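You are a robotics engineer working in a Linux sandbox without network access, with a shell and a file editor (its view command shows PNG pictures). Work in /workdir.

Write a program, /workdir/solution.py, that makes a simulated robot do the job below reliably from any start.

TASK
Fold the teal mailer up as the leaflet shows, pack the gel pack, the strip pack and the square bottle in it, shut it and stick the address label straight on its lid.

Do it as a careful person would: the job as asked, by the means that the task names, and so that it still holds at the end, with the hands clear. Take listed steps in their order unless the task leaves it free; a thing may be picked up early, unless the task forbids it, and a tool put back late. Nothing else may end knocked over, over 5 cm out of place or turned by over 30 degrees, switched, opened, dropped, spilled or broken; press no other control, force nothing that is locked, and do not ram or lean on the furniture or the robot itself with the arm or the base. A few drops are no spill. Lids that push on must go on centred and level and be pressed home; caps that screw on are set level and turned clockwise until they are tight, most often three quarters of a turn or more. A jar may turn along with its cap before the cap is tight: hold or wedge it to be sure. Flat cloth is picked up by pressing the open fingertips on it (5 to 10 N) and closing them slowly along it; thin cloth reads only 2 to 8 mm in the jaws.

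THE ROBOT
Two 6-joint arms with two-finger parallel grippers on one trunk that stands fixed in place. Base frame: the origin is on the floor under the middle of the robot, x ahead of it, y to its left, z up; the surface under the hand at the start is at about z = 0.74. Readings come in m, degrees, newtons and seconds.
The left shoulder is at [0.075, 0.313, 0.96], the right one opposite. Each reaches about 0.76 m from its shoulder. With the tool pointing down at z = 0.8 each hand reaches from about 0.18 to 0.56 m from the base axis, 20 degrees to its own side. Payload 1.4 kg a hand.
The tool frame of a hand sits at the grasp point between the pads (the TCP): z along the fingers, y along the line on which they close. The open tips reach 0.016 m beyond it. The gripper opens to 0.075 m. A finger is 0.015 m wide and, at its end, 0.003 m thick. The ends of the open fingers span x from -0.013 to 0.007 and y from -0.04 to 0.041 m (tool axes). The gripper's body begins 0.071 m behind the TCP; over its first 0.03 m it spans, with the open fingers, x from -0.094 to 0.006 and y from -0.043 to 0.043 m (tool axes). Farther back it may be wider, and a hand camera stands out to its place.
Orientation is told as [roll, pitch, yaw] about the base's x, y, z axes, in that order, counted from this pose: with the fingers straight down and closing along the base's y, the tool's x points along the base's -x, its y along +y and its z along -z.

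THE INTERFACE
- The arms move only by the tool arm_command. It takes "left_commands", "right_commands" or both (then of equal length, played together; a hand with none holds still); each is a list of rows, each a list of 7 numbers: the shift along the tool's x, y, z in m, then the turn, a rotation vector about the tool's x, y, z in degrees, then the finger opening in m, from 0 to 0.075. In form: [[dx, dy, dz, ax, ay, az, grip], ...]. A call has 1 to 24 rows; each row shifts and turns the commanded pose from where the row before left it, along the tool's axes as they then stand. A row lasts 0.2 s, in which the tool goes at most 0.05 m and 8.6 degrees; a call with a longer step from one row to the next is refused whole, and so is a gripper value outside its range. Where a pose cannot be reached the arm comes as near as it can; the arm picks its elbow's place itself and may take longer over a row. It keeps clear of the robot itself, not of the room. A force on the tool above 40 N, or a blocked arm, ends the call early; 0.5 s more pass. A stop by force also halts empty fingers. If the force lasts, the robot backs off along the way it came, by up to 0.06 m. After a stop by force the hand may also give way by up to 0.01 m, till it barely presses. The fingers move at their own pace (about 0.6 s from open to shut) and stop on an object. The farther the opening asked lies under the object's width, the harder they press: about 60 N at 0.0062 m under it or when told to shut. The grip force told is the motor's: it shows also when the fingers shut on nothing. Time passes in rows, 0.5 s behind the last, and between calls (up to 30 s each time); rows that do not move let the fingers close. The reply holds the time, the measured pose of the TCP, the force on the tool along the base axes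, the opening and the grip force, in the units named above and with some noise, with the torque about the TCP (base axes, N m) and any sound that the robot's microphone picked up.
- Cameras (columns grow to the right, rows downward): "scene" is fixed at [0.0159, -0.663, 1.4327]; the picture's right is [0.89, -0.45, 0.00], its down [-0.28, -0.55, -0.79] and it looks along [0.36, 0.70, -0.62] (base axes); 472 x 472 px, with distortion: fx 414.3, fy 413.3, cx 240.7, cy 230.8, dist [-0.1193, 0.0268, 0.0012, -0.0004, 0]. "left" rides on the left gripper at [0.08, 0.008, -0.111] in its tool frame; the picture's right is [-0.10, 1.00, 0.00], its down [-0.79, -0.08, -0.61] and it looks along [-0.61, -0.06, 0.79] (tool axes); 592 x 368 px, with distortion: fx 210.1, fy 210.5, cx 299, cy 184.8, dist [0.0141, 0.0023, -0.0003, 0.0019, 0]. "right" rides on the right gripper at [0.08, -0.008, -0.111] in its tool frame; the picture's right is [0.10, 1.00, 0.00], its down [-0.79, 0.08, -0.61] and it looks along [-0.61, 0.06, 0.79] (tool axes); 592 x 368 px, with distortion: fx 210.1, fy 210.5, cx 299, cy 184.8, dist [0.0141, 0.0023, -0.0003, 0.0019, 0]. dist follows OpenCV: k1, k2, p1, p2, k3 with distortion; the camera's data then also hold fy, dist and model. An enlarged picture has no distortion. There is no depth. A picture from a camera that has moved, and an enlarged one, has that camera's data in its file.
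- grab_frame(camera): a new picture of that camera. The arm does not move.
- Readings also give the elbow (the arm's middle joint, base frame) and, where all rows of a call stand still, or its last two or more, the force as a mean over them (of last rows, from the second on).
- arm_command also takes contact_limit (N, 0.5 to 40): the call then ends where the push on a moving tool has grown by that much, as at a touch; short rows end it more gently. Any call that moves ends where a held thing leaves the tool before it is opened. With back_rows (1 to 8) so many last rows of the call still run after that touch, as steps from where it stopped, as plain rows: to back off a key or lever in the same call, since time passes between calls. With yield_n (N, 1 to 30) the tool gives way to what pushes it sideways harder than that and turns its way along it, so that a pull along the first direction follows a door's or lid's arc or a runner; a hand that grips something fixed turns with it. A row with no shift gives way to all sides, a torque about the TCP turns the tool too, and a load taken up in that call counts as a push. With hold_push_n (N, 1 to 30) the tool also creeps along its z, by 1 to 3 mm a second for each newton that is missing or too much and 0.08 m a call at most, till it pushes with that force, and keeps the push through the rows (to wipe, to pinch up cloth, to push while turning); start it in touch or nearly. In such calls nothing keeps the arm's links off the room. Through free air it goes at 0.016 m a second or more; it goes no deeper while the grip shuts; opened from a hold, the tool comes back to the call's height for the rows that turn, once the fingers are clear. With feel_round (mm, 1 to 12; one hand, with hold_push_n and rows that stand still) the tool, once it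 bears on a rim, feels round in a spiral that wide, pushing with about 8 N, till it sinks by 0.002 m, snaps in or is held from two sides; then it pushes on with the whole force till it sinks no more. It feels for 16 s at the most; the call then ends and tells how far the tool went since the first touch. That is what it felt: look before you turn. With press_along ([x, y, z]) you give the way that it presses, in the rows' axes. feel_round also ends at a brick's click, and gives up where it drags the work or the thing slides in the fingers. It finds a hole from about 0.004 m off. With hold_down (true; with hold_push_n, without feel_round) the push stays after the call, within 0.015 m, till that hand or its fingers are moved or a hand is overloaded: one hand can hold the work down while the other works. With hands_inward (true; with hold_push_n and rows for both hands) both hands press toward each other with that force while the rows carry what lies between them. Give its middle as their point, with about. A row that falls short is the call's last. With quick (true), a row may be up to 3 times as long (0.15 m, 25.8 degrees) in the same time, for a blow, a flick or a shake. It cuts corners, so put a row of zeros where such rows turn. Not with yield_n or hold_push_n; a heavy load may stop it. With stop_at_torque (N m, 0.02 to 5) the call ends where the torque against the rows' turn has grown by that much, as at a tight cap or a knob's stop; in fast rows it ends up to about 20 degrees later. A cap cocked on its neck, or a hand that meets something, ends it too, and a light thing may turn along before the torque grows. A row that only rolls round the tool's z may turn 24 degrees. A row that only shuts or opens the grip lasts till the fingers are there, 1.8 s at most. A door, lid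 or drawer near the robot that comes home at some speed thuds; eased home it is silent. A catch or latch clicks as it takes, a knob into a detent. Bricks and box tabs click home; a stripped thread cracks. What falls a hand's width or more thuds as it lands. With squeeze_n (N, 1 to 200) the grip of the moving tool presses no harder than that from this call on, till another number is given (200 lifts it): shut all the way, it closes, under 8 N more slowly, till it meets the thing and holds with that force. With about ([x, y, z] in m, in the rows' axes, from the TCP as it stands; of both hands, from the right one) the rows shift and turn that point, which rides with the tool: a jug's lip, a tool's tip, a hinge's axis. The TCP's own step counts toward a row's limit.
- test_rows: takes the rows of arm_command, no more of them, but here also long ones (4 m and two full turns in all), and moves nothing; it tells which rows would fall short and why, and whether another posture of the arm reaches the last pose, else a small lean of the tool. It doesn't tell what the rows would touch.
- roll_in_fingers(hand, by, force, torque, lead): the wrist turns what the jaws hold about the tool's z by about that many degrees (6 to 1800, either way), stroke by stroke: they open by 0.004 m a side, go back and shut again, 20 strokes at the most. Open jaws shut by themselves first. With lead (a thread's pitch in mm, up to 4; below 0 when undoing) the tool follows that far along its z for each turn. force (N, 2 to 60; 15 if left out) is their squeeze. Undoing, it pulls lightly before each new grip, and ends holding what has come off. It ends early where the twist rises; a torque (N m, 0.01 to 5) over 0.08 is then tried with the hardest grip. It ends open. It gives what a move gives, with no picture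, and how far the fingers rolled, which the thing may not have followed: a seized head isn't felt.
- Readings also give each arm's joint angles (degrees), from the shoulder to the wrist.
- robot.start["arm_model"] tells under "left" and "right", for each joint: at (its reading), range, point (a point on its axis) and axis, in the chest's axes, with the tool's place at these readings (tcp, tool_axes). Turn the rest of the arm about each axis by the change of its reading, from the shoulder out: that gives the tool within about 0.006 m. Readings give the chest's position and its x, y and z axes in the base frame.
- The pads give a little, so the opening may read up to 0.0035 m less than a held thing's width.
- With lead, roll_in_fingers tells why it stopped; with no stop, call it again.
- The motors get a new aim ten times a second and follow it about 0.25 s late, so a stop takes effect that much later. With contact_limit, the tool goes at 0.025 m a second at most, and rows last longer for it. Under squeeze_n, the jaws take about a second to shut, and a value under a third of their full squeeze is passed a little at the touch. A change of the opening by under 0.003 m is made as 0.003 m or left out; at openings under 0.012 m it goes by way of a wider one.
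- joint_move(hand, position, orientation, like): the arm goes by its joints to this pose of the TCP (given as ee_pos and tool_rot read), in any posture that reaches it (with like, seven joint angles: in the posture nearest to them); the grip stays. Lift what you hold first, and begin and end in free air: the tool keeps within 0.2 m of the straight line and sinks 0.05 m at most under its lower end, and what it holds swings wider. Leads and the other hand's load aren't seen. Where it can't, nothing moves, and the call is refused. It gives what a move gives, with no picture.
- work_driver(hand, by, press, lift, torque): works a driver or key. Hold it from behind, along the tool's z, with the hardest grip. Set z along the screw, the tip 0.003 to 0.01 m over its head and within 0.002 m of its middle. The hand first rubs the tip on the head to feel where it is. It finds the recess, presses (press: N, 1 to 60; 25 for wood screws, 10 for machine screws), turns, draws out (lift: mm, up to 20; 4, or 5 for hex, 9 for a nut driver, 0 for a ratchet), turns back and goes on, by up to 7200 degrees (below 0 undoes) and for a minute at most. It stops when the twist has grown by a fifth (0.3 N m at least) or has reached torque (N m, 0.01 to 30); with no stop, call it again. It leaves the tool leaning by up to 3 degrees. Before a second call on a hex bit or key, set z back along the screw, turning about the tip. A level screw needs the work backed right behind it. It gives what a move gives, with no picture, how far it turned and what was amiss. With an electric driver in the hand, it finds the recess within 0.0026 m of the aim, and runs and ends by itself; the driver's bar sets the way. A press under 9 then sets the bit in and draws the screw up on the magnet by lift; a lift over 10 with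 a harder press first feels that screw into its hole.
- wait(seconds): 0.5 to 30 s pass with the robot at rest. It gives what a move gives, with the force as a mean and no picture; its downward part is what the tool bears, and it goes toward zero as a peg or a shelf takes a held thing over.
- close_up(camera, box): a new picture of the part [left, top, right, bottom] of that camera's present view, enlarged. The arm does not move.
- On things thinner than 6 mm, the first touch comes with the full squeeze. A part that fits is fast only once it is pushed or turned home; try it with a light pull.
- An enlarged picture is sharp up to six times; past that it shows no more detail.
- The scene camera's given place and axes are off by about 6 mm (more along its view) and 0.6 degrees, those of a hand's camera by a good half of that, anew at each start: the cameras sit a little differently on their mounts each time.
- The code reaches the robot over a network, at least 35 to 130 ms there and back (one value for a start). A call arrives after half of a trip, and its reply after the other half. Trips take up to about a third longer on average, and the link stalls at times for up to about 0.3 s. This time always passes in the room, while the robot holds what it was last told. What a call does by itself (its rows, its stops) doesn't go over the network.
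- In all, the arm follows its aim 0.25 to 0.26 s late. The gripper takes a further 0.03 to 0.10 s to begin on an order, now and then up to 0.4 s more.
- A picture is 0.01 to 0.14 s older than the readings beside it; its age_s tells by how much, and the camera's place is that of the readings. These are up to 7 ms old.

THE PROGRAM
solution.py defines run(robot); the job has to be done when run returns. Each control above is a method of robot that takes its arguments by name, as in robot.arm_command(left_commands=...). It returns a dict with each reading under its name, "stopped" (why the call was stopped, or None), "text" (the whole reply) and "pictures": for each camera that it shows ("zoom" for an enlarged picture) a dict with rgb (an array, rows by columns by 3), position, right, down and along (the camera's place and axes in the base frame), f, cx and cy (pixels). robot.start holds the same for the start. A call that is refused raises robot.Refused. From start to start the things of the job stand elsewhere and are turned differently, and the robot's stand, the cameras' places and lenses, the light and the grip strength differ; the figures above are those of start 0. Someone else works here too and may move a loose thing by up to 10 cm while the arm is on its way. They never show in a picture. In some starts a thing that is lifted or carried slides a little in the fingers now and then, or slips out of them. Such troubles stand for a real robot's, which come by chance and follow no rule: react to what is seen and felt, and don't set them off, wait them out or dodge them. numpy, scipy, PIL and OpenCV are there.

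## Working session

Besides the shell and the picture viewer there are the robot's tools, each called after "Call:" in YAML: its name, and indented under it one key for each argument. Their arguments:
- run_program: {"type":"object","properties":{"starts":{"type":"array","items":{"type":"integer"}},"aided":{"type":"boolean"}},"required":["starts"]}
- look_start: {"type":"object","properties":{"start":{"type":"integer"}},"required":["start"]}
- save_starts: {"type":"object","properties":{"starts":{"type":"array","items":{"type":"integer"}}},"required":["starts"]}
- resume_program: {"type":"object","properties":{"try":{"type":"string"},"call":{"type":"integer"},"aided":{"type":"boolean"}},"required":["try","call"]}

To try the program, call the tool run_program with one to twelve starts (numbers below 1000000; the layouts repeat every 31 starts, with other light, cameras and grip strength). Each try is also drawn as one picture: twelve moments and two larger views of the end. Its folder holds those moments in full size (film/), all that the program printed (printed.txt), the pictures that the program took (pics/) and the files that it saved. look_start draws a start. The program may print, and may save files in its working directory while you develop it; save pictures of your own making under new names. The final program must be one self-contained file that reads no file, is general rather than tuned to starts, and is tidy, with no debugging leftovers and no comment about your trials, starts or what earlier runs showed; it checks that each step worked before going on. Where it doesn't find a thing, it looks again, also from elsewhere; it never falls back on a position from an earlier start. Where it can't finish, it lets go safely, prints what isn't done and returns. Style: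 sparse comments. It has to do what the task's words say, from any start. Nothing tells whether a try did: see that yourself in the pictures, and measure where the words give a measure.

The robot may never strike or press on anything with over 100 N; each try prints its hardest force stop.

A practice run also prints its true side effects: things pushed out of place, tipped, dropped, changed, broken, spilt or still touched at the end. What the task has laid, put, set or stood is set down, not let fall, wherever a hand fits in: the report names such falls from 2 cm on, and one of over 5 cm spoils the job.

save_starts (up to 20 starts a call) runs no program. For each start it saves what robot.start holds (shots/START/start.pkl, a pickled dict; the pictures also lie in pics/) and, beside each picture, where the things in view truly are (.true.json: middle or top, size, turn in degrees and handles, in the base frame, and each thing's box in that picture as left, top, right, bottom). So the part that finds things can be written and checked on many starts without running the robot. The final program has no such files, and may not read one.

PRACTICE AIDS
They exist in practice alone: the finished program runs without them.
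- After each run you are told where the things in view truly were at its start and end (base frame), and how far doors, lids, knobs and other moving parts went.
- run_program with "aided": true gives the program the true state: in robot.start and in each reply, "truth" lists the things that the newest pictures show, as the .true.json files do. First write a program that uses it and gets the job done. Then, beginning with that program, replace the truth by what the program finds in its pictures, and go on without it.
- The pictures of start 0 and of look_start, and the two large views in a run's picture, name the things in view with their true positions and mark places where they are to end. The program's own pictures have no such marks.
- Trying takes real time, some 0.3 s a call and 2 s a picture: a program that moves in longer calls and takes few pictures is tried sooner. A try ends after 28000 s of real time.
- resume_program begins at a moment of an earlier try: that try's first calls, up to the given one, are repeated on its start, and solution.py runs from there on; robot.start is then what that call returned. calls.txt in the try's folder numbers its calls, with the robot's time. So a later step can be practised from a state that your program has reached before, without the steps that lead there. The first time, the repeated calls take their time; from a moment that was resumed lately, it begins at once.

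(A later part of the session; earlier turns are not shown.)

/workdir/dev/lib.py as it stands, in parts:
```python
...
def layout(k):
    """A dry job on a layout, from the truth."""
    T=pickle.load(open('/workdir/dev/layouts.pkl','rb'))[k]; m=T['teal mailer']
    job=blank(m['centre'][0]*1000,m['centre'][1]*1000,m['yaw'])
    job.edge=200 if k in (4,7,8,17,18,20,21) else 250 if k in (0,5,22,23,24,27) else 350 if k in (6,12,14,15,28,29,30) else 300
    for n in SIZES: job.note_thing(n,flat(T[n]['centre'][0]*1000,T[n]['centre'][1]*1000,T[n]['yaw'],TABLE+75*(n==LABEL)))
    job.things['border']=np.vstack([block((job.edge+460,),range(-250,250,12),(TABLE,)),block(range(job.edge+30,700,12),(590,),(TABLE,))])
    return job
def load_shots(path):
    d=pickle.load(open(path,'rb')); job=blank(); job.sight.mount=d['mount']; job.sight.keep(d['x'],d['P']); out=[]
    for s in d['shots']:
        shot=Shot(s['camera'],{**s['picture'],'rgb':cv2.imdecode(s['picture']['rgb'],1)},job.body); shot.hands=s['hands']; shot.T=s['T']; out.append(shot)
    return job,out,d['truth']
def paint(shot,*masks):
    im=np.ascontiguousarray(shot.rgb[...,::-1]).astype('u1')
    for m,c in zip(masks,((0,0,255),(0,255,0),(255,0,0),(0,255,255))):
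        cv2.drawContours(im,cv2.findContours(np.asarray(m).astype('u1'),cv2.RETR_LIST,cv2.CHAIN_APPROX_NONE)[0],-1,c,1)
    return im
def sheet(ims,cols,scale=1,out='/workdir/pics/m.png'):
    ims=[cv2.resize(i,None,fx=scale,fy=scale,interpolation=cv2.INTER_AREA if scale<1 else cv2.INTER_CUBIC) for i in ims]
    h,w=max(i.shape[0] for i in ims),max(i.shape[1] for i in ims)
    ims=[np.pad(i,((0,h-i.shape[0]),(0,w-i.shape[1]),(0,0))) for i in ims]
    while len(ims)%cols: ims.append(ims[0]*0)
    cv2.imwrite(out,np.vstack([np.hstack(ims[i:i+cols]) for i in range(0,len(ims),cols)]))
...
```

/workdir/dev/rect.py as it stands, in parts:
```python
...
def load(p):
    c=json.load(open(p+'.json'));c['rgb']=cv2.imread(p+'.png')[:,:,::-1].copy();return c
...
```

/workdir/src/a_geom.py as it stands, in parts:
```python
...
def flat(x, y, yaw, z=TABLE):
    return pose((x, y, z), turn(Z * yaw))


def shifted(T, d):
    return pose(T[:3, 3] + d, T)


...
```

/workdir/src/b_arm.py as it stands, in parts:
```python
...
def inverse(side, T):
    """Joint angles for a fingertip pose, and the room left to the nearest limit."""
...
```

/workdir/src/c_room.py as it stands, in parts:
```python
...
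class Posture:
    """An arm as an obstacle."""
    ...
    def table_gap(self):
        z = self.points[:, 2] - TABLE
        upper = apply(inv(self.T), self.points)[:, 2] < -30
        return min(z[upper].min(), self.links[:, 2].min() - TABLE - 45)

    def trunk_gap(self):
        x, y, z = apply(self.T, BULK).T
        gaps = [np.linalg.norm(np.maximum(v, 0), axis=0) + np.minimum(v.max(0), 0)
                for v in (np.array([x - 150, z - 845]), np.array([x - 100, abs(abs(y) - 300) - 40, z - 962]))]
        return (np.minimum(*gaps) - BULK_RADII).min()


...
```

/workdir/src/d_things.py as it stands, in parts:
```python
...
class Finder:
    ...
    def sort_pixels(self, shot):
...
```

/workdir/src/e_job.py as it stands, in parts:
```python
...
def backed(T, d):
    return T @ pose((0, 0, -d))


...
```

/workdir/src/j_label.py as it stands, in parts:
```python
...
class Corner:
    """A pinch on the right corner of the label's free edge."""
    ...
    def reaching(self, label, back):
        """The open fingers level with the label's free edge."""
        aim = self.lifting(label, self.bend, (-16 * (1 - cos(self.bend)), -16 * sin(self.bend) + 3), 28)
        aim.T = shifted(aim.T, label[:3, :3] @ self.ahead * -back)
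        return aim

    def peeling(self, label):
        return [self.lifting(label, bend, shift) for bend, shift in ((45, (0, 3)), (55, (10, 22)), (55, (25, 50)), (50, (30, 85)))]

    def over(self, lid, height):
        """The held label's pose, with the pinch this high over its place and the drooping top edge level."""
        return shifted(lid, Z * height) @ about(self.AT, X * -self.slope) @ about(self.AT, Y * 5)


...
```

```bash
cd /workdir; cat > /tmp/v.py <<'E'
exec(open('/workdir/dev/lib.py').read())
L=pickle.load(open('/workdir/dev/layouts.pkl','rb'))
print([(k,np.round(np.array(L[k]['address label']['centre'][:2])*1000).astype(int).tolist(),int(L[k]['address label']['yaw'])) for k in range(31)])
job=layout(0); arm=job.right
def room(T): return min(inverse(-1,T)[1], Posture(-1,T,10).trunk_gap()/2)
slants=np.arange(-30,76,7.5)
# feeder side
print('slants',slants)
F={}
for k in range(31):
    t=L[k]['address label']; label=flat(t['centre'][0]*1000,t['centre'][1]*1000,t['yaw'],TABLE+75)
    for flip in (1,-1):
        F[k,flip]=np.array([max(min(room(a.T) for a in (c.reaching(label,45),c.reaching(label,0),c.peeling(label)[-1])) for c in [Corner(flip,sl,b,30) for b in (22,32,44)]) for sl in slants])
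    print(k,F[k,1].round().clip(-9).astype(int),F[k,-1].round().clip(-9).astype(int))
pickle.dump(F,open('/tmp/F.pkl','wb'))
for x,y,yaw in [(375,-10,-92),(400,0,-90),(430,0,-90),(460,0,-90),(430,-50,-90),(400,50,-90),(400,0,-75),(400,0,-105),(430,0,-75),(430,0,-105)]:
    lid=flat(x,y,yaw)@LABEL_PLACE; out={}
    for flip in (1,-1):
        r=[]
        for sl in slants:
            c=Corner(flip,sl,30,28); laid=c.over(lid,9)@c.local
            r.append(min(room(T) for T in (shifted(laid,Z*90),laid,backed(laid,35))))
        out[flip]=np.array(r)
    best=[max(np.minimum(F[k,f],out[f]).max() for f in (1,-1)) for k in range(31)]
    print((x,y,yaw),out[1].round().clip(-9).astype(int),out[-1].round().clip(-9).astype(int),'worst',np.sort(best)[:6].round(),np.argsort(best)[:6])
E
python3 /tmp/v.py
```

```text
[(0, [407, -370], -76), (1, [402, -277], -102), (2, [491, -381], -102), (3, [584, -293], -78), (4, [366, -377], -80), (5, [555, -413], -98), (6, [503, -371], -95), (7, [476, -406], -72), (8, [378, -392], -59), (9, [645, -225], -93), (10, [502, -387], -74), (11, [413, -413], -115), (12, [474, -426], -120), (13, [402, -438], -76), (14, [658, -382], -76), (15, [517, -391], -56), (16, [586, -373], -72), (17, [521, -327], -125), (18, [461, -397], -115), (19, [640, -417], -112), (20, [499, -391], -114), (21, [517, -312], -79), (22, [552, -405], -105), (23, [586, -255], -94), (24, [370, -389], -109), (25, [613, -503], -80), (26, [438, -522], -100), (27, [571, -319], -81), (28, [462, -451], -75), (29, [565, -284], -126), (30, [480, -300], -75)]
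slants [-30.  -22.5 -15.   -7.5   0.    7.5  15.   22.5  30.   37.5  45.   52.5  60.   67.5  75. ]
0 [ 1  6 12 20 29 33 36 38 27 14  0 -9 -9 -9 -9] [-1 -3 -1 -3 -7 -9 -9 -9 -9 -9 -9 -9 -9 -9 -9]
1 [-9 -9  0 -3 -5 -5 -1  4 11 12 12 16 18 15  7] [35 29 20 12  4 -1 -4 -5 -3  2 -6 -9 -9 -9 -9]
2 [17 19 17 18 20 24 30 37 39 32 27 23 17 -7 -9] [37 30 25 20 18 17 19 14 12  2 -9 -9 -9 -9 -9]
3 [36 38 40 44 47 50 50 43 36 17 -9 -9 -9 -9 -9] [27 25 23 21 18 15 11  7 -1 -9 -9 -9 -9 -9 -9]
4 [-7 -2  5  9 11 14 18 23 25 18  5 -7 -9 -9 -9] [-9 -9 -9 -5 -9 -9 -9 -9 -9 -9 -9 -9 -9 -9 -9]
5 [28 32 34 36 40 44 47 45 38 32 27  0 -9 -9 -9] [35 32 30 27 24 21 17 15  9 -1 -9 -9 -9 -9 -9]
6 [22 20 20 22 26 31 38 44 37 32 28 20 -2 -9 -9] [34 28 24 21 20 19 15 12  4 -9 -9 -9 -9 -9 -9]
7 [20 26 33 42 48 44 38 25  9 -9 -9 -9 -9 -9 -9] [ 8  6  3 -1 -7 -9 -9 -9 -9 -9 -9 -9 -9 -9 -9]
8 [11 12 14 19 23 28 26 14  1 -9 -9 -9 -9 -9 -9] [-9 -9 -9 -9 -9 -9 -9 -9 -9 -9 -9 -9 -9 -9 -9]
9 [13 17 20 23 25 28 30 32 34 37 33 25 -8 -9 -9] [23 36 44 41 39 37 34 31 28 25 23 18 10 -8 -9]
10 [22 27 33 40 49 46 41 31 15 -9 -9 -9 -9 -9 -9] [13 11  8  5  1 -6 -9 -9 -9 -9 -9 -9 -9 -9 -9]
11 [ 0  7  3  2  3  6 11 16 11  5  1  1  5 11 -9] [32 23 16  9  5  2  2  4  9 -3 -9 -9 -9 -9 -9]
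12 [-1  9 11 15 14 15 18 22 25 22 21 22 18 13  1] [36 42 33 26 21 17 14 14 16 19 12  4 -9 -9 -9]
13 [ 9 17 25 28 29 31 34 25 11 -3 -9 -9 -9 -9 -9] [ 0 -2 -7 -9 -9 -9 -9 -9 -9 -9 -9 -9 -9 -9 -9]
14 [46 48 44 35 21 -9 -9 -9 -9 -9 -9 -9 -9 -9 -9] [16 14 13 11  8  5  1 -5 -9 -9 -9 -9 -9 -9 -9]
15 [37 45 53 48 43 29  9 -9 -9 -9 -9 -9 -9 -9 -9] [-4 -7 -9 -9 -9 -9 -9 -9 -9 -9 -9 -9 -9 -9 -9]
16 [41 45 51 58 54 43 27 -9 -9 -9 -9 -9 -9 -9 -9] [13 11  9  6  3 -1 -6 -9 -9 -9 -9 -9 -9 -9 -9]
17 [-9 -9 -9 -3  4  6 10 13 16 18 20 21 22 18 11] [24 37 42 46 42 33 26 21 17 15 15 16 19 23 13]
18 [ 0  7 14 11 10 12 15 20 23 20 20 23 18 14 -3] [36 36 28 21 15 12 10 10 13 13  4 -9 -9 -9 -9]
19 [13 17 20 23 25 27 29 31 34 36 34 25 -8 -9 -9] [21 35 44 41 39 37 34 31 28 26 23 19 11 -6 -9]
20 [ 3 12 13 19 18 19 22 26 32 37 30 23 18 13 -2] [37 43 36 29 24 20 18 18 20 19 13  5 -9 -9 -9]
21 [22 23 25 29 35 42 47 40 35 30 14 -9 -9 -9 -9] [28 25 22 19 15 10  8  0 -9 -9 -9 -9 -9 -9 -9]
22 [18 23 27 31 34 36 39 42 42 35 28 23 17 -9 -9] [43 41 38 35 32 29 25 21 19 13  4 -9 -9 -9 -9]
23 [14 19 21 24 28 30 33 35 38 39 31 24 18 13 -9] [40 47 43 41 38 35 32 28 25 20 18 10 -5 -9 -9]
24 [ 2 -4 -7 -6 -3 -2 -1  0  2  3 -4 -9 -6  2 -9] [20 11  3 -2 -6 -7 -5  1 -9 -9 -9 -9 -9 -9 -9]
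25 [54 53 44 32 11 -9 -9 -9 -9 -9 -9 -9 -9 -9 -9] [ 9  7  5  3 -1 -5 -9 -9 -9 -9 -9 -9 -9 -9 -9]
26 [18 21 25 31 33 31 29 27 27 15 -5 -9 -9 -9 -9] [20 17 13 11  6  3 -7 -9 -9 -9 -9 -9 -9 -9 -9]
27 [35 35 37 41 46 50 49 42 36 25 -9 -9 -9 -9 -9] [28 26 23 21 18 15 11  7 -2 -9 -9 -9 -9 -9 -9]
28 [22 28 36 45 47 43 34 19  1 -9 -9 -9 -9 -9 -9] [ 5  3 -1 -5 -9 -9 -9 -9 -9 -9 -9 -9 -9 -9 -9]
29 [-9 -9 -9 -9 -4  0  4  7  9 10 11 11 11  9  5] [-8 20 35 45 50 49 41 34 28 25 23 22 24 21 16]
30 [13 15 18 23 30 37 44 39 35 28 13 -6 -9 -9 -9] [19 15 13 14  9  7  1 -9 -9 -9 -9 -9 -9 -9 -9]
(375, -10, -92) [-9 -9 -9 -9 -9 -9 -5 -9 -9 -9 -9 -9 -9 -9 -9] [14 12 11  9  8  7  6  4  2 -9 -9 -9 -9 -9 -9] worst [-5. -5. -4. -1. -0.  5.] [ 8  4 15  0 13 28]
(400, 0, -90) [-9 -9 -9 -9 -9 -7  0 -9 -9 -9 -9 -9 -9 -9 -9] [22 18 16 15 15 13 12 11  4 -9 -9 -9 -9 -9 -9] worst [0. 0. 0. 0. 0. 5.] [ 0  4 13  8 15 28]
(430, 0, -90) [-9 -9 -9 -9 -9 -2  3 -2 -9 -9 -9 -9 -9 -9 -9] [25 26 25 23 21 20 18 17  7 -5 -9 -9 -9 -9 -9] worst [3. 3. 3. 3. 3. 5.] [ 0  4 13  8 15 28]
(460, 0, -90) [-9 -9 -9 -9 -6  1  6  5 -1 -4 -5 -4 -3 -3 -5] [24 26 29 33 30 29 27 21 10  1 -6 -9 -9 -9 -9] worst [6. 6. 6. 6. 6. 6.] [ 0  4 13  8 15 28]
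(430, -50, -90) [-9 -9 -9 -9 -3  4 -2 -9 -9 -9 -9 -8 -6 -6 -9] [24 26 25 23 21 20 15  9 -4 -9 -9 -9 -9 -9 -9] worst [4. 4. 4. 4. 4. 5.] [ 0  4 13  8 15 28]
(400, 50, -90) [-9 -9 -9 -9 -9 -9 -5  1 -7 -9 -9 -9 -9 -9 -9] [ 7 18 16 15 15 13 12 11  9  2 -9 -9 -9 -9 -9] worst [-4.  1.  1.  1.  1.  5.] [15  0  8  4 13 28]
(400, 0, -75) [-9 -9 -7  1  8  8  1 -1 -1  2  5  8 10 10  3] [15 15 15 16 16 17 12  6 -2 -7 -8 -7 -6 -6 -9] worst [8. 8. 8. 8. 8. 8.] [ 0  4  7  8 13 15]
(400, 0, -105) [-9 -9 -9 -9 -9 -9 -9 -9 -9 -9 -9 -9 -9 -9 -9] [-9  4 18 15 13 12  9  7  4  1 -9 -9 -9 -9 -9] worst [-11.  -7.  -5.  -2.  -1.   3.] [ 8 15  4 13  0 28]
(430, 0, -75) [-9 -9 -2  6 11 13  8  7  7 10 13 15 17 10  3] [26 24 23 23 24 21 17 11  5  2  1  2  2  2 -1] worst [11. 13. 13. 13. 13. 13.] [25  0  7  4 13 15]
(430, 0, -105) [-9 -9 -9 -9 -9 -9 -9 -9 -5 -9 -9 -9 -9 -9 -9] [-9  7 26 26 22 19 16 13 10  6 -8 -9 -9 -9 -9] worst [-7. -5. -5. -2. -1.  3.] [15  4  8 13  0 28]
```

```bash
cd /workdir; rm -f pics/m.png; cat > /tmp/v.py <<'E'
exec(open('/workdir/dev/lib.py').read())
ims=[]
for g in ['094_start25/shots_581_feeder','094_start25/shots_596_feeder','094_start16/shots_632_feeder']:
    job,shots,truth=load_shots(f'/workdir/runs/{g}.pkl'); s=shots[0]
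    print({k:(v['centre'],v['yaw'],v['tilt']) for k,v in truth.items() if 'mailer' not in k})
    job.finder.sort_pixels(s)
    ims.append(paint(s,s.kinds['white']))
ims.append(cv2.imread('/workdir/runs/094_start25/s585_reached.jpg'))
ims.append(cv2.imread('/workdir/runs/094_start16/s635_reached.jpg'))
ims.append(cv2.imread('/workdir/runs/094_start28/s572_reached.jpg'))
sheet(ims,3,0.9)
E
python3 /tmp/v.py; sed -n 581,592p runs/094_start25/calls.txt
```

```text
{'gel pack': ([0.369, 0.01, 0.751], -95.0, 0), 'strip pack': ([0.368, 0.009, 0.768], 86.0, 0), 'square bottle': ([0.378, -0.061, 0.758], 176.0, 0), 'address label': ([0.613, -0.503, 0.815], -80.0, 0), 'label feeder': ([0.649, -0.497, 0.777], -80.0, 0), 'manifold lid': ([0.403, 0.695, 0.765], -79.0, 0), 'stopcock holder': ([0.5, 0.64, 0.748], -90.0, 0), 'gauge holder': ([0.59, 0.66, 0.749], -90.0, 0)}
{'gel pack': ([0.369, 0.01, 0.751], -95.0, 0), 'strip pack': ([0.368, 0.008, 0.768], 86.0, 0), 'square bottle': ([0.378, -0.062, 0.758], 176.0, 0), 'address label': ([0.514, -0.429, 0.833], 162.0, 86), 'label feeder': ([0.617, -0.46, 0.777], -113.0, 0), 'manifold lid': ([0.403, 0.695, 0.765], -79.0, 0), 'stopcock holder': ([0.5, 0.64, 0.748], -90.0, 0), 'gauge holder': ([0.59, 0.66, 0.749], -90.0, 0)}
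{'gel pack': ([0.38, 0.013, 0.751], 86.0, 0), 'strip pack': ([0.38, 0.016, 0.768], 86.0, 0), 'square bottle': ([0.391, -0.055, 0.758], 177.0, 0), 'address label': ([0.586, -0.373, 0.815], -72.0, 0), 'label feeder': ([0.621, -0.361, 0.777], -72.0, 0), 'manifold lid': ([0.393, 0.774, 0.765], -90.0, 0), 'stopcock holder': ([0.5, 0.79, 0.748], -90.0, 0), 'gauge holder': ([0.59, 0.81, 0.749], -90.0, 0)}
581 871.5 s grab_frame
582 879.3 s arm_command
583 880.7 s arm_command
584 882.5 s arm_command
585 882.5 s grab_frame
586 883.9 s arm_command
587 888.7 s arm_command
588 894.1 s arm_command
589 898.9 s arm_command
590 900.9 s arm_command
591 901.0 s close_up
592 903.0 s arm_command
```

View /workdir/pics/m.png

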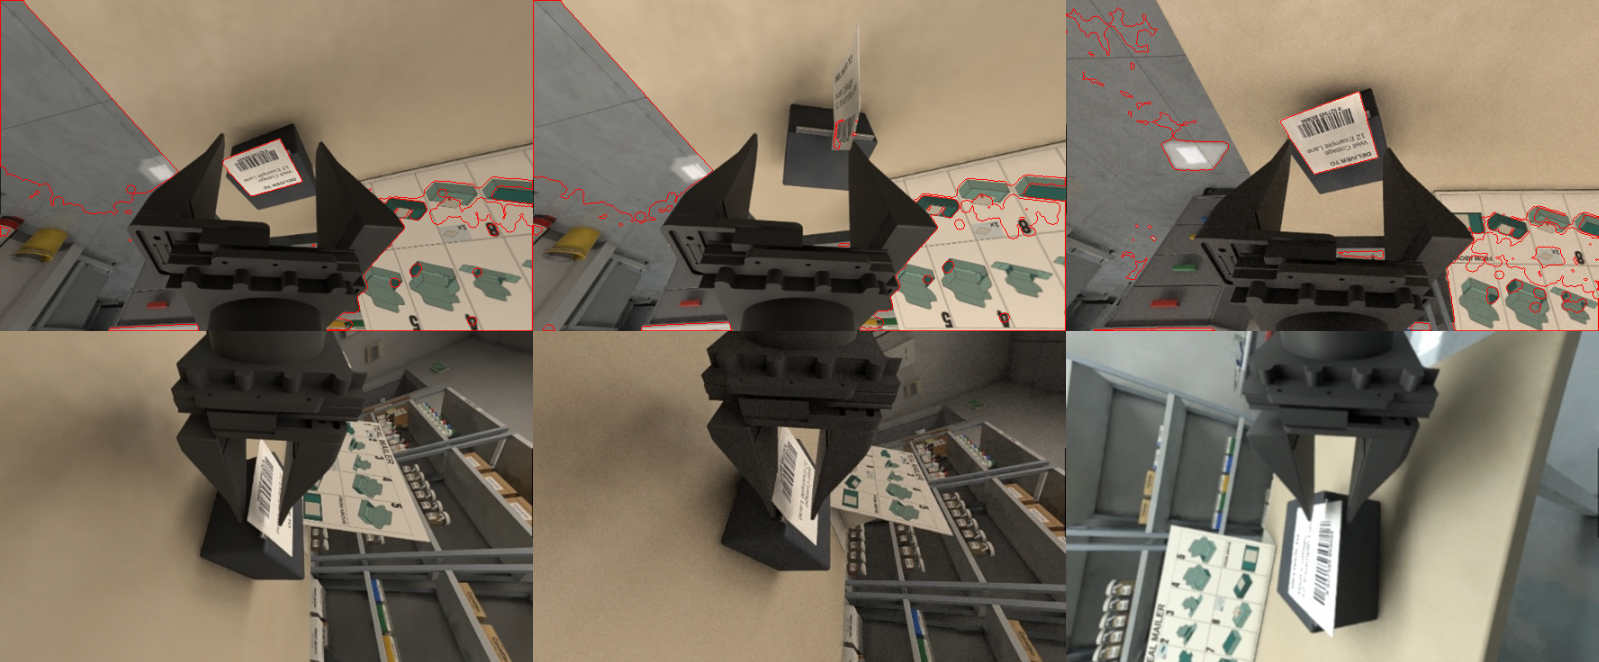

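```bash
cd /workdir; cat > /tmp/v.py <<'E'
exec(open('/workdir/dev/lib.py').read())
L=pickle.load(open('/workdir/dev/layouts.pkl','rb'))
def room(T): 
    p=Posture(-1,T,10); return min(inverse(-1,T)[1], p.trunk_gap()/2, p.table_gap()/2)
slants=np.arange(-30,76,7.5)
F=pickle.load(open('/tmp/F.pkl','rb'))
for slope in (20,27):
  for x,y,yaw in [(380,-10,-92),(430,0,-90),(430,0,-75),(450,0,-70),(460,0,-60),(480,0,-75),(430,-40,-70),(430,40,-70)]:
    lid=flat(x,y,yaw)@LABEL_PLACE; out={}
    for flip in (1,-1):
        r=[]
        for sl in slants:
            c=Corner(flip,sl,30,slope); laid=c.over(lid,9)@c.local
            r.append(min(room(T) for T in (shifted(laid,Z*70),laid,backed(laid,30))))
        out[flip]=np.array(r)
    best=[max(np.minimum(F[k,f],out[f]).max() for f in (1,-1)) for k in range(31)]
    print(slope,(x,y,yaw),out[1].round().clip(-9).astype(int),out[-1].round().clip(-9).astype(int),'worst',np.sort(best)[:7].round(),np.argsort(best)[:7])
c=Corner(1,15,30,22); laid=c.over(flat(390,0,-90)@LABEL_PLACE,9)@c.local
for sl in (-15,0,15,30,45):
    c=Corner(1,sl,30,22); laid=c.over(flat(430,0,-75)@LABEL_PLACE,9)@c.local
    print(sl,inverse(-1,backed(laid,30))[0],Posture(-1,backed(laid,30),10).trunk_gap())
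E
python3 /tmp/v.py; grep -n "def covering" -A22 src/f_fold.py; grep -n "def look" -A22 src/f_fold.py; sed -n '/def fold_front/,/def fold_back/p' src/f_fold.py
```

```text
20 (380, -10, -92) [-9 -9 -9 -9 -9 -9 -9 -9 -9 -9 -9 -9 -9 -9 -9] [ 5  0 -2 -3 -5 -6 -7 -9 -9 -9 -9 -9 -9 -9 -9] worst [-13.  -5.  -4.  -1.  -0.   0.   5.] [ 8  4 15  0 13 29  2]
20 (430, 0, -90) [-9 -9 -9 -9 -4 -2 -9 -9 -9 -9 -9 -9 -9 -9 -9] [18 18 12  8  6  4  3 -1 -9 -9 -9 -9 -9 -9 -9] worst [-2. -2. -2. -1. -0.  5.  8.] [ 4  8 15  0 13 28  7]
20 (430, 0, -75) [-9 -6  3  6 -4 -9 -9 -9 -9 -7 -3  1 -1 -3 -5] [16 13 10  9  9  5 -4 -9 -9 -9 -9 -9 -9 -9 -9] worst [6. 6. 6. 6. 6. 6. 8.] [ 0  4 13  8 15 28  7]
20 (450, 0, -70) [-2  6 12  4 -1 -4 -4 -2  2  6  5  2 -1 -3 -6] [20 21 19 19 12  4 -2 -6 -8 -8 -5 -2  1  2 -9] worst [ 6. 12. 12. 12. 12. 12. 12.] [ 4  0  7  8 13 15 25]
20 (460, 0, -60) [14 12  7  4  4  6  9 13 10  7  5  2 -1 -9 -9] [20 23 20 13  7  4  2  3  5 10 14 14 -4 -9 -9] worst [13. 13. 13. 13. 14. 14. 14.] [ 0  4 13  8 10 15  7]
20 (480, 0, -75) [-7  3  9 11  5  1 -1  0  2  5  5  2 -1 -3 -5] [20 23 25 25 19 11  4 -1 -4 -5 -5 -3  0  0 -5] worst [ 9. 11. 11. 11. 11. 11. 11.] [ 4  0  7  8 13 15 25]
20 (430, -40, -70) [ 0  7  1 -8 -9 -9 -9 -7 -1  5  5  2 -1 -3 -9] [15 12 11 11  1 -7 -9 -9 -9 -9 -8 -4  2 -9 -9] worst [5. 6. 7. 7. 7. 7. 8.] [ 4  0 13  8 15 28  7]
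20 (430, 40, -70) [-9 -1  6 10  2 -3 -5 -5 -3  0  4  2 -1 -3 -5] [15 12 11 11 12  9  2 -4 -8 -9 -9 -8 -6 -6 -9] worst [ 9. 10. 10. 10. 10. 10. 10.] [ 4  0  7  8 13 15 25]
27 (380, -10, -92) [-9 -9 -9 -9 -9 -9 -5 -9 -9 -9 -9 -9 -9 -9 -9] [15 12 11  9  7  6  5  3 -1 -9 -9 -9 -9 -9 -9] worst [-5. -5. -4. -1. -0.  5.  8.] [ 4  8 15  0 13 28  7]
27 (430, 0, -90) [-9 -9 -9 -9 -9 -1  4 -4 -9 -9 -9 -9 -9 -9 -9] [22 25 24 21 19 18 16 15  4 -6 -9 -9 -9 -9 -9] worst [4. 4. 4. 4. 4. 5. 8.] [ 0  4 13  8 15 28  7]
27 (430, 0, -75) [-9 -9  0  6 11 10  6  4  5  8  5  2 -1 -5 -7] [22 23 22 22 22 22 16  8  3 -1 -1  0  0  0 -3] worst [11. 11. 11. 11. 11. 11. 11.] [ 0  4  7  8 13 15 25]
27 (450, 0, -70) [-6  3  9 14 18 15 14 15 13  9  5  2 -1 -5 -7] [22 26 29 31 28 23 17 13 10 10 11 13 12  7 -9] worst [14. 15. 18. 18. 18. 18. 18.] [25  4  7  0 13 14 10]
27 (460, 0, -60) [12 17 21 23 22 24 20 16 13  9  5  2 -1 -5 -9] [22 26 29 30 26 22 21 21 23 24 18  9 -9 -9 -9] worst [18. 20. 23. 23. 23. 24. 24.] [ 4 24 11 14 25 10  8]
27 (480, 0, -75) [-9 -1  6 11 15 18 16 16 13  9  5  2 -1 -5 -7] [22 26 29 31 30 28 22 16 13 11 11 12 12  7  3] worst [11. 16. 16. 18. 18. 18. 18.] [25 14  4  7 10 13  8]
27 (430, -40, -70) [-3  5 12 11 10  8  9 12 13  9  5  2 -1 -5 -9] [22 23 23 23 17 13  9  5  5  6  9 14 10 -9 -9] worst [12. 12. 12. 12. 12. 12. 13.] [15 25  8  7 28 13 10]
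27 (430, 40, -70) [-9 -5  3  8 13 16 12 11 12  9  5  2 -1 -5 -7] [22 23 23 23 25 27 20 14  9  6  6  7  7  7  3] worst [11. 14. 16. 16. 16. 16. 16.] [25  4  7  0 13 15 10]
-15 [  52.    32.8  153.9  -62.   -47.7 -115.9] 16.883795399748863
0 [  40.3   39.2  160.7  -85.8  -23.3 -105. ] 27.435025521721357
15 [ 26.2  45.8 160.1 -95.9   4.4 -99.1] 51.15068730692397
30 [ 14.4  50.1 153.5 -94.4  30.5 -95.5] 66.88570531579299
45 [  7.2  54.2 142.6 -87.   52.2 -93.3] 83.49425108992418
56:    def covering(self, shots):
57-        """The place, roughly, at which the mailer best covers the teal in the pictures."""
58-        place, folds = self.sight.place, self.sight.folds
59-        offset = climb(lambda d: sum(shot.overlap(place @ flat(*d * (6, 6, 3), 0), folds) for shot in shots), 3, (4, 2, 1))
60-        return place @ flat(*offset * (6, 6, 3), 0)
61-
62-    def look(self, *arms, moved=0):
63-        """Fits the mailer to new pictures; searches for it where it doesn't lie as expected."""
64-        sight, best = self.sight, (-1,)
65-        if moved:
66-            sight.expect_place(sight.place, moved)
67-        before = sight.x.copy(), sight.P.copy()
68-        for _ in range(3):
69-            shots = [sight.zoom('scene', np.vstack(list(self.card({}).values())), 8 + moved / 2)]
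70-            shots += [sight.shoot(arm.name) for arm in arms]
71-            share = sight.fit(shots, [r for r in (30, 24, 18) if r < 2 * moved] + [14, 10, 6, 4, 3])
72-            best = max(best, (share, sight.x.copy(), sight.P.copy()), key=lambda fit: fit[0])
73-            place = self.covering(shots)
74-            change = inv(sight.place) @ place
75-            log('look', share, change[:2, 3], err(self))
76-            if np.linalg.norm([*change[:2, 3], 2 * bearing(change[:, 0])]) < (17.9 if share > 0.4 else 5):
77-                break
78-            sight.keep(*before)
62:    def look(self, *arms, moved=0):
63-        """Fits the mailer to new pictures; searches for it where it doesn't lie as expected."""
64-        sight, best = self.sight, (-1,)
65-        if moved:
66-            sight.expect_place(sight.place, moved)
67-        before = sight.x.copy(), sight.P.copy()
68-        for _ in range(3):
69-            shots = [sight.zoom('scene', np.vstack(list(self.card({}).values())), 8 + moved / 2)]
70-            shots += [sight.shoot(arm.name) for arm in arms]
71-            share = sight.fit(shots, [r for r in (30, 24, 18) if r < 2 * moved] + [14, 10, 6, 4, 3])
72-            best = max(best, (share, sight.x.copy(), sight.P.copy()), key=lambda fit: fit[0])
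73-            place = self.covering(shots)
74-            change = inv(sight.place) @ place
75-            log('look', share, change[:2, 3], err(self))
76-            if np.linalg.norm([*change[:2, 3], 2 * bearing(change[:, 0])]) < (17.9 if share > 0.4 else 5):
77-                break
78-            sight.keep(*before)
79-            sight.expect_place(place, 12)
80-            moved = max(moved, 12)
81-        sight.keep(*best[1:])
82-        return best[0]
83-
84-    def let_go(self, arm, width=36, back=45):
    def fold_front(self):
        goal = self.plan(self.cranking, (-38, -8, max(self.edge + 80, 400), -40, -45), (18, 15, 80, 100, 35), SIGNS[1])[3:]
        for attempt in itertools.count():
            place, front = self.sight.place, self.sight.folds['front']
            if front > 75:
                return
            if attempt > 14:
                raise Failure('the front wall does not stay up')
            try:
                if front < max(12, 20 - attempt):
                    self.pry_front()
                elif front < 38 or np.linalg.norm(place[:2, 3] - goal[:2]) > 50 or abs(wrap(bearing(place[:, 0]) - goal[2])) > 20:
                    self.bring_front(goal)
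                else:
                    self.crank_front()
            except NoRoom:
                self.pry_front(min(300, apply(place, Y * -111)[0] + 20))

    def lift_to_lid(self):
        """One hand lifts the mailer by its front wall, so that the other can take the lid; then it is set down tipped."""
        left, right, start, front = self.left, self.right, self.sight.place, self.sight.folds['front']

        def stages(flip, along, slant, lid_slant, *there):
            wall, lid, place = Pinch('front', flip, along, 30, slant), Pinch('lid', -1, -76, 28, lid_slant), flat(*there)
            raised = tipped(shifted(place, Z * 35), 22)
            return wall, lid, [
                {right: wall.aim(start, {'front': front}, 40)},
                {right: wall.aim(raised, {'front': 52}), left: lid.aim(raised, {'front': 52}, 60)},
                {right: Aim(self.rest_pose(right), 0), left: lid.aim(place, {'back': 132, 'lid': -6}, press=10)},
                {left: lid.aim(raised, {'front': 52}, 60, back=85)}]

        def lifting(*values):
            return stages(*values)[2]

        values = self.plan(lifting, (45, 10, -62, *start[:2, 3], bearing(start[:, 0])), (30, 25, 12, 50, 60, 25), SIGNS[1])
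        (wall, lid, scenes), place = stages(*values), flat(*values[-3:])
        raised = shifted(place, Z * 35)
        self.travel(right, wall.aim(start, {'front': front}, 40, back=50), scenes[0][right])
        self.go(right, wall.aim(start, {'front': front}), rest=3)
        self.go(right, wall.aim(shifted(start, Z * 15), {'front': 55}), wall.aim(raised, {'front': 45}),
                wall.aim(raised, {'front': 30}), rest=4, speed=100)
        self.sight.expect_place(place, 5)
        shots = [self.sight.zoom('scene', np.vstack(list(self.card(scenes[1][left].folds).values())), 30),
                 self.sight.shoot('left')]
        tilt = max(range(0, 46, 2), key=lambda t: sum(shot.overlap(tipped(raised, t), {'front': 30 + t}) for shot in shots))
        taking = lid.aim(tipped(raised, tilt), {}, 60)
        self.things['shown'] = np.vstack(list(self.card(taking.folds).values()))
        self.travel(left, Aim(backed(taking.T, 85), 60))
        del self.things['shown']
        for short in (0, 6, 12):
            self.go(left, Aim(backed(taking.T, short), 60), Aim(backed(taking.T, short), 0), rest=3, speed=100)
            log('lid taken', tilt, short, left.width, right.width)
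            if left.width < 4.5:
                break
        if 1 < left.width < 4.5:
            self.grip = Pinch('lid', -1, lid.along - short, 32, lid.slant)
            self.body.move({right: [wall.aim(tipped(place, 16), {'front': front})],
                            left: [backed(lid.aim(tipped(place, 16), {}).T, short)]}, speed=80, rest=1)
        else:
            self.let_go(left, 60, 85)
            self.go(right, wall.aim(place, {'front': front}), speed=80, rest=1)
        self.let_go(right)

    def crank_back(self, back):
        """The right hand pins the floor while the left, which holds the lid, raises the back wall and folds it over."""
        left, right, place = self.left, self.right, self.sight.place

        def pinning(side, x, y, yaw, lean, toward):
            pin = Aim(place @ hand((x, y, 3), side + yaw, lean, toward), 0, -Z * 15)
            return [{right: pin, left: self.grip.aim(place, {'back': angle, 'lid': 0})} for angle in (45, 97)]

        def folding(angle, steep=False):
            aim = self.grip.aim(place, {'back': angle, 'lid': np.clip((70 - angle) / 4, -8, 0)})
            slope = min(180, angle + 70) if steep else angle
            aim.push = self.way((0, -sin(slope), cos(slope))) / cos(slope - angle)
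            return aim

        pin = self.plan_scenes(pinning, (40, 10, 0, 28, 90), (30, 15, 30, 8, 40), ((0,), (180,)))[0][right]
        self.travel(right, Aim(backed(pin.T, 60), 0))
        lying = self.grip.aim(place @ pose(Y * (8 if back < 45 else 0)), {'back': back, 'lid': 0})
        self.body.move({right: [Aim(shifted(pin.T, Z * 20), 0), Aim(pin.T, 0, -Z * 4), pin], left: [left.goal, lying]}, speed=80)
        effort = self.follow(left, folding, (max(back, 58),), 2, 9)
        self.sight.expect('back', max(back, 58) - 10, 8)
        self.sight.expect('lid', 10, 7)
        self.look(right, moved=12)
        place, self.grip = self.sight.place, self.grip.seen(self.sight, left.at)
        log('pinch', self.grip.along, self.grip.radius, self.grip.slant)
        effort = self.follow(left, folding, (76, 88, 95), effort, 9)
        self.follow(left, lambda angle: folding(angle, True), (95,), effort, 6)
        snap(self, 'held', ('scene',), arm=left)
        self.sight.expect('back', 92, 5)
        self.go(right, Aim(right.goal, 0), backed(right.goal, 70))
        self.park(right)
        most = max(angle for angle in range(110, 142, 2) if angle == 110 or left.room(folding(angle).T) > 2)
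        self.follow(left, lambda angle: folding(angle, True), [*np.linspace(107, most, 4), most], effort, 7)
        snap(self, 'over', ('scene',), arm=left)
        self.robot.wait(seconds=20)
        self.go(left, *[self.grip.aim(place, {'back': angle}, press=8) for angle in range(most - 10, 94, -10)],
                self.grip.aim(place, {'back': 90}, press=8), rest=1)
        self.sight.expect('back', 85, 7)
        self.sight.expect('lid', 4, 7)
        self.look(right, moved=12)
        self.grip = self.grip.seen(self.sight, left.at)
        log('pinch', self.grip.along, self.grip.radius, self.grip.slant)

    def fold_back(self):
```

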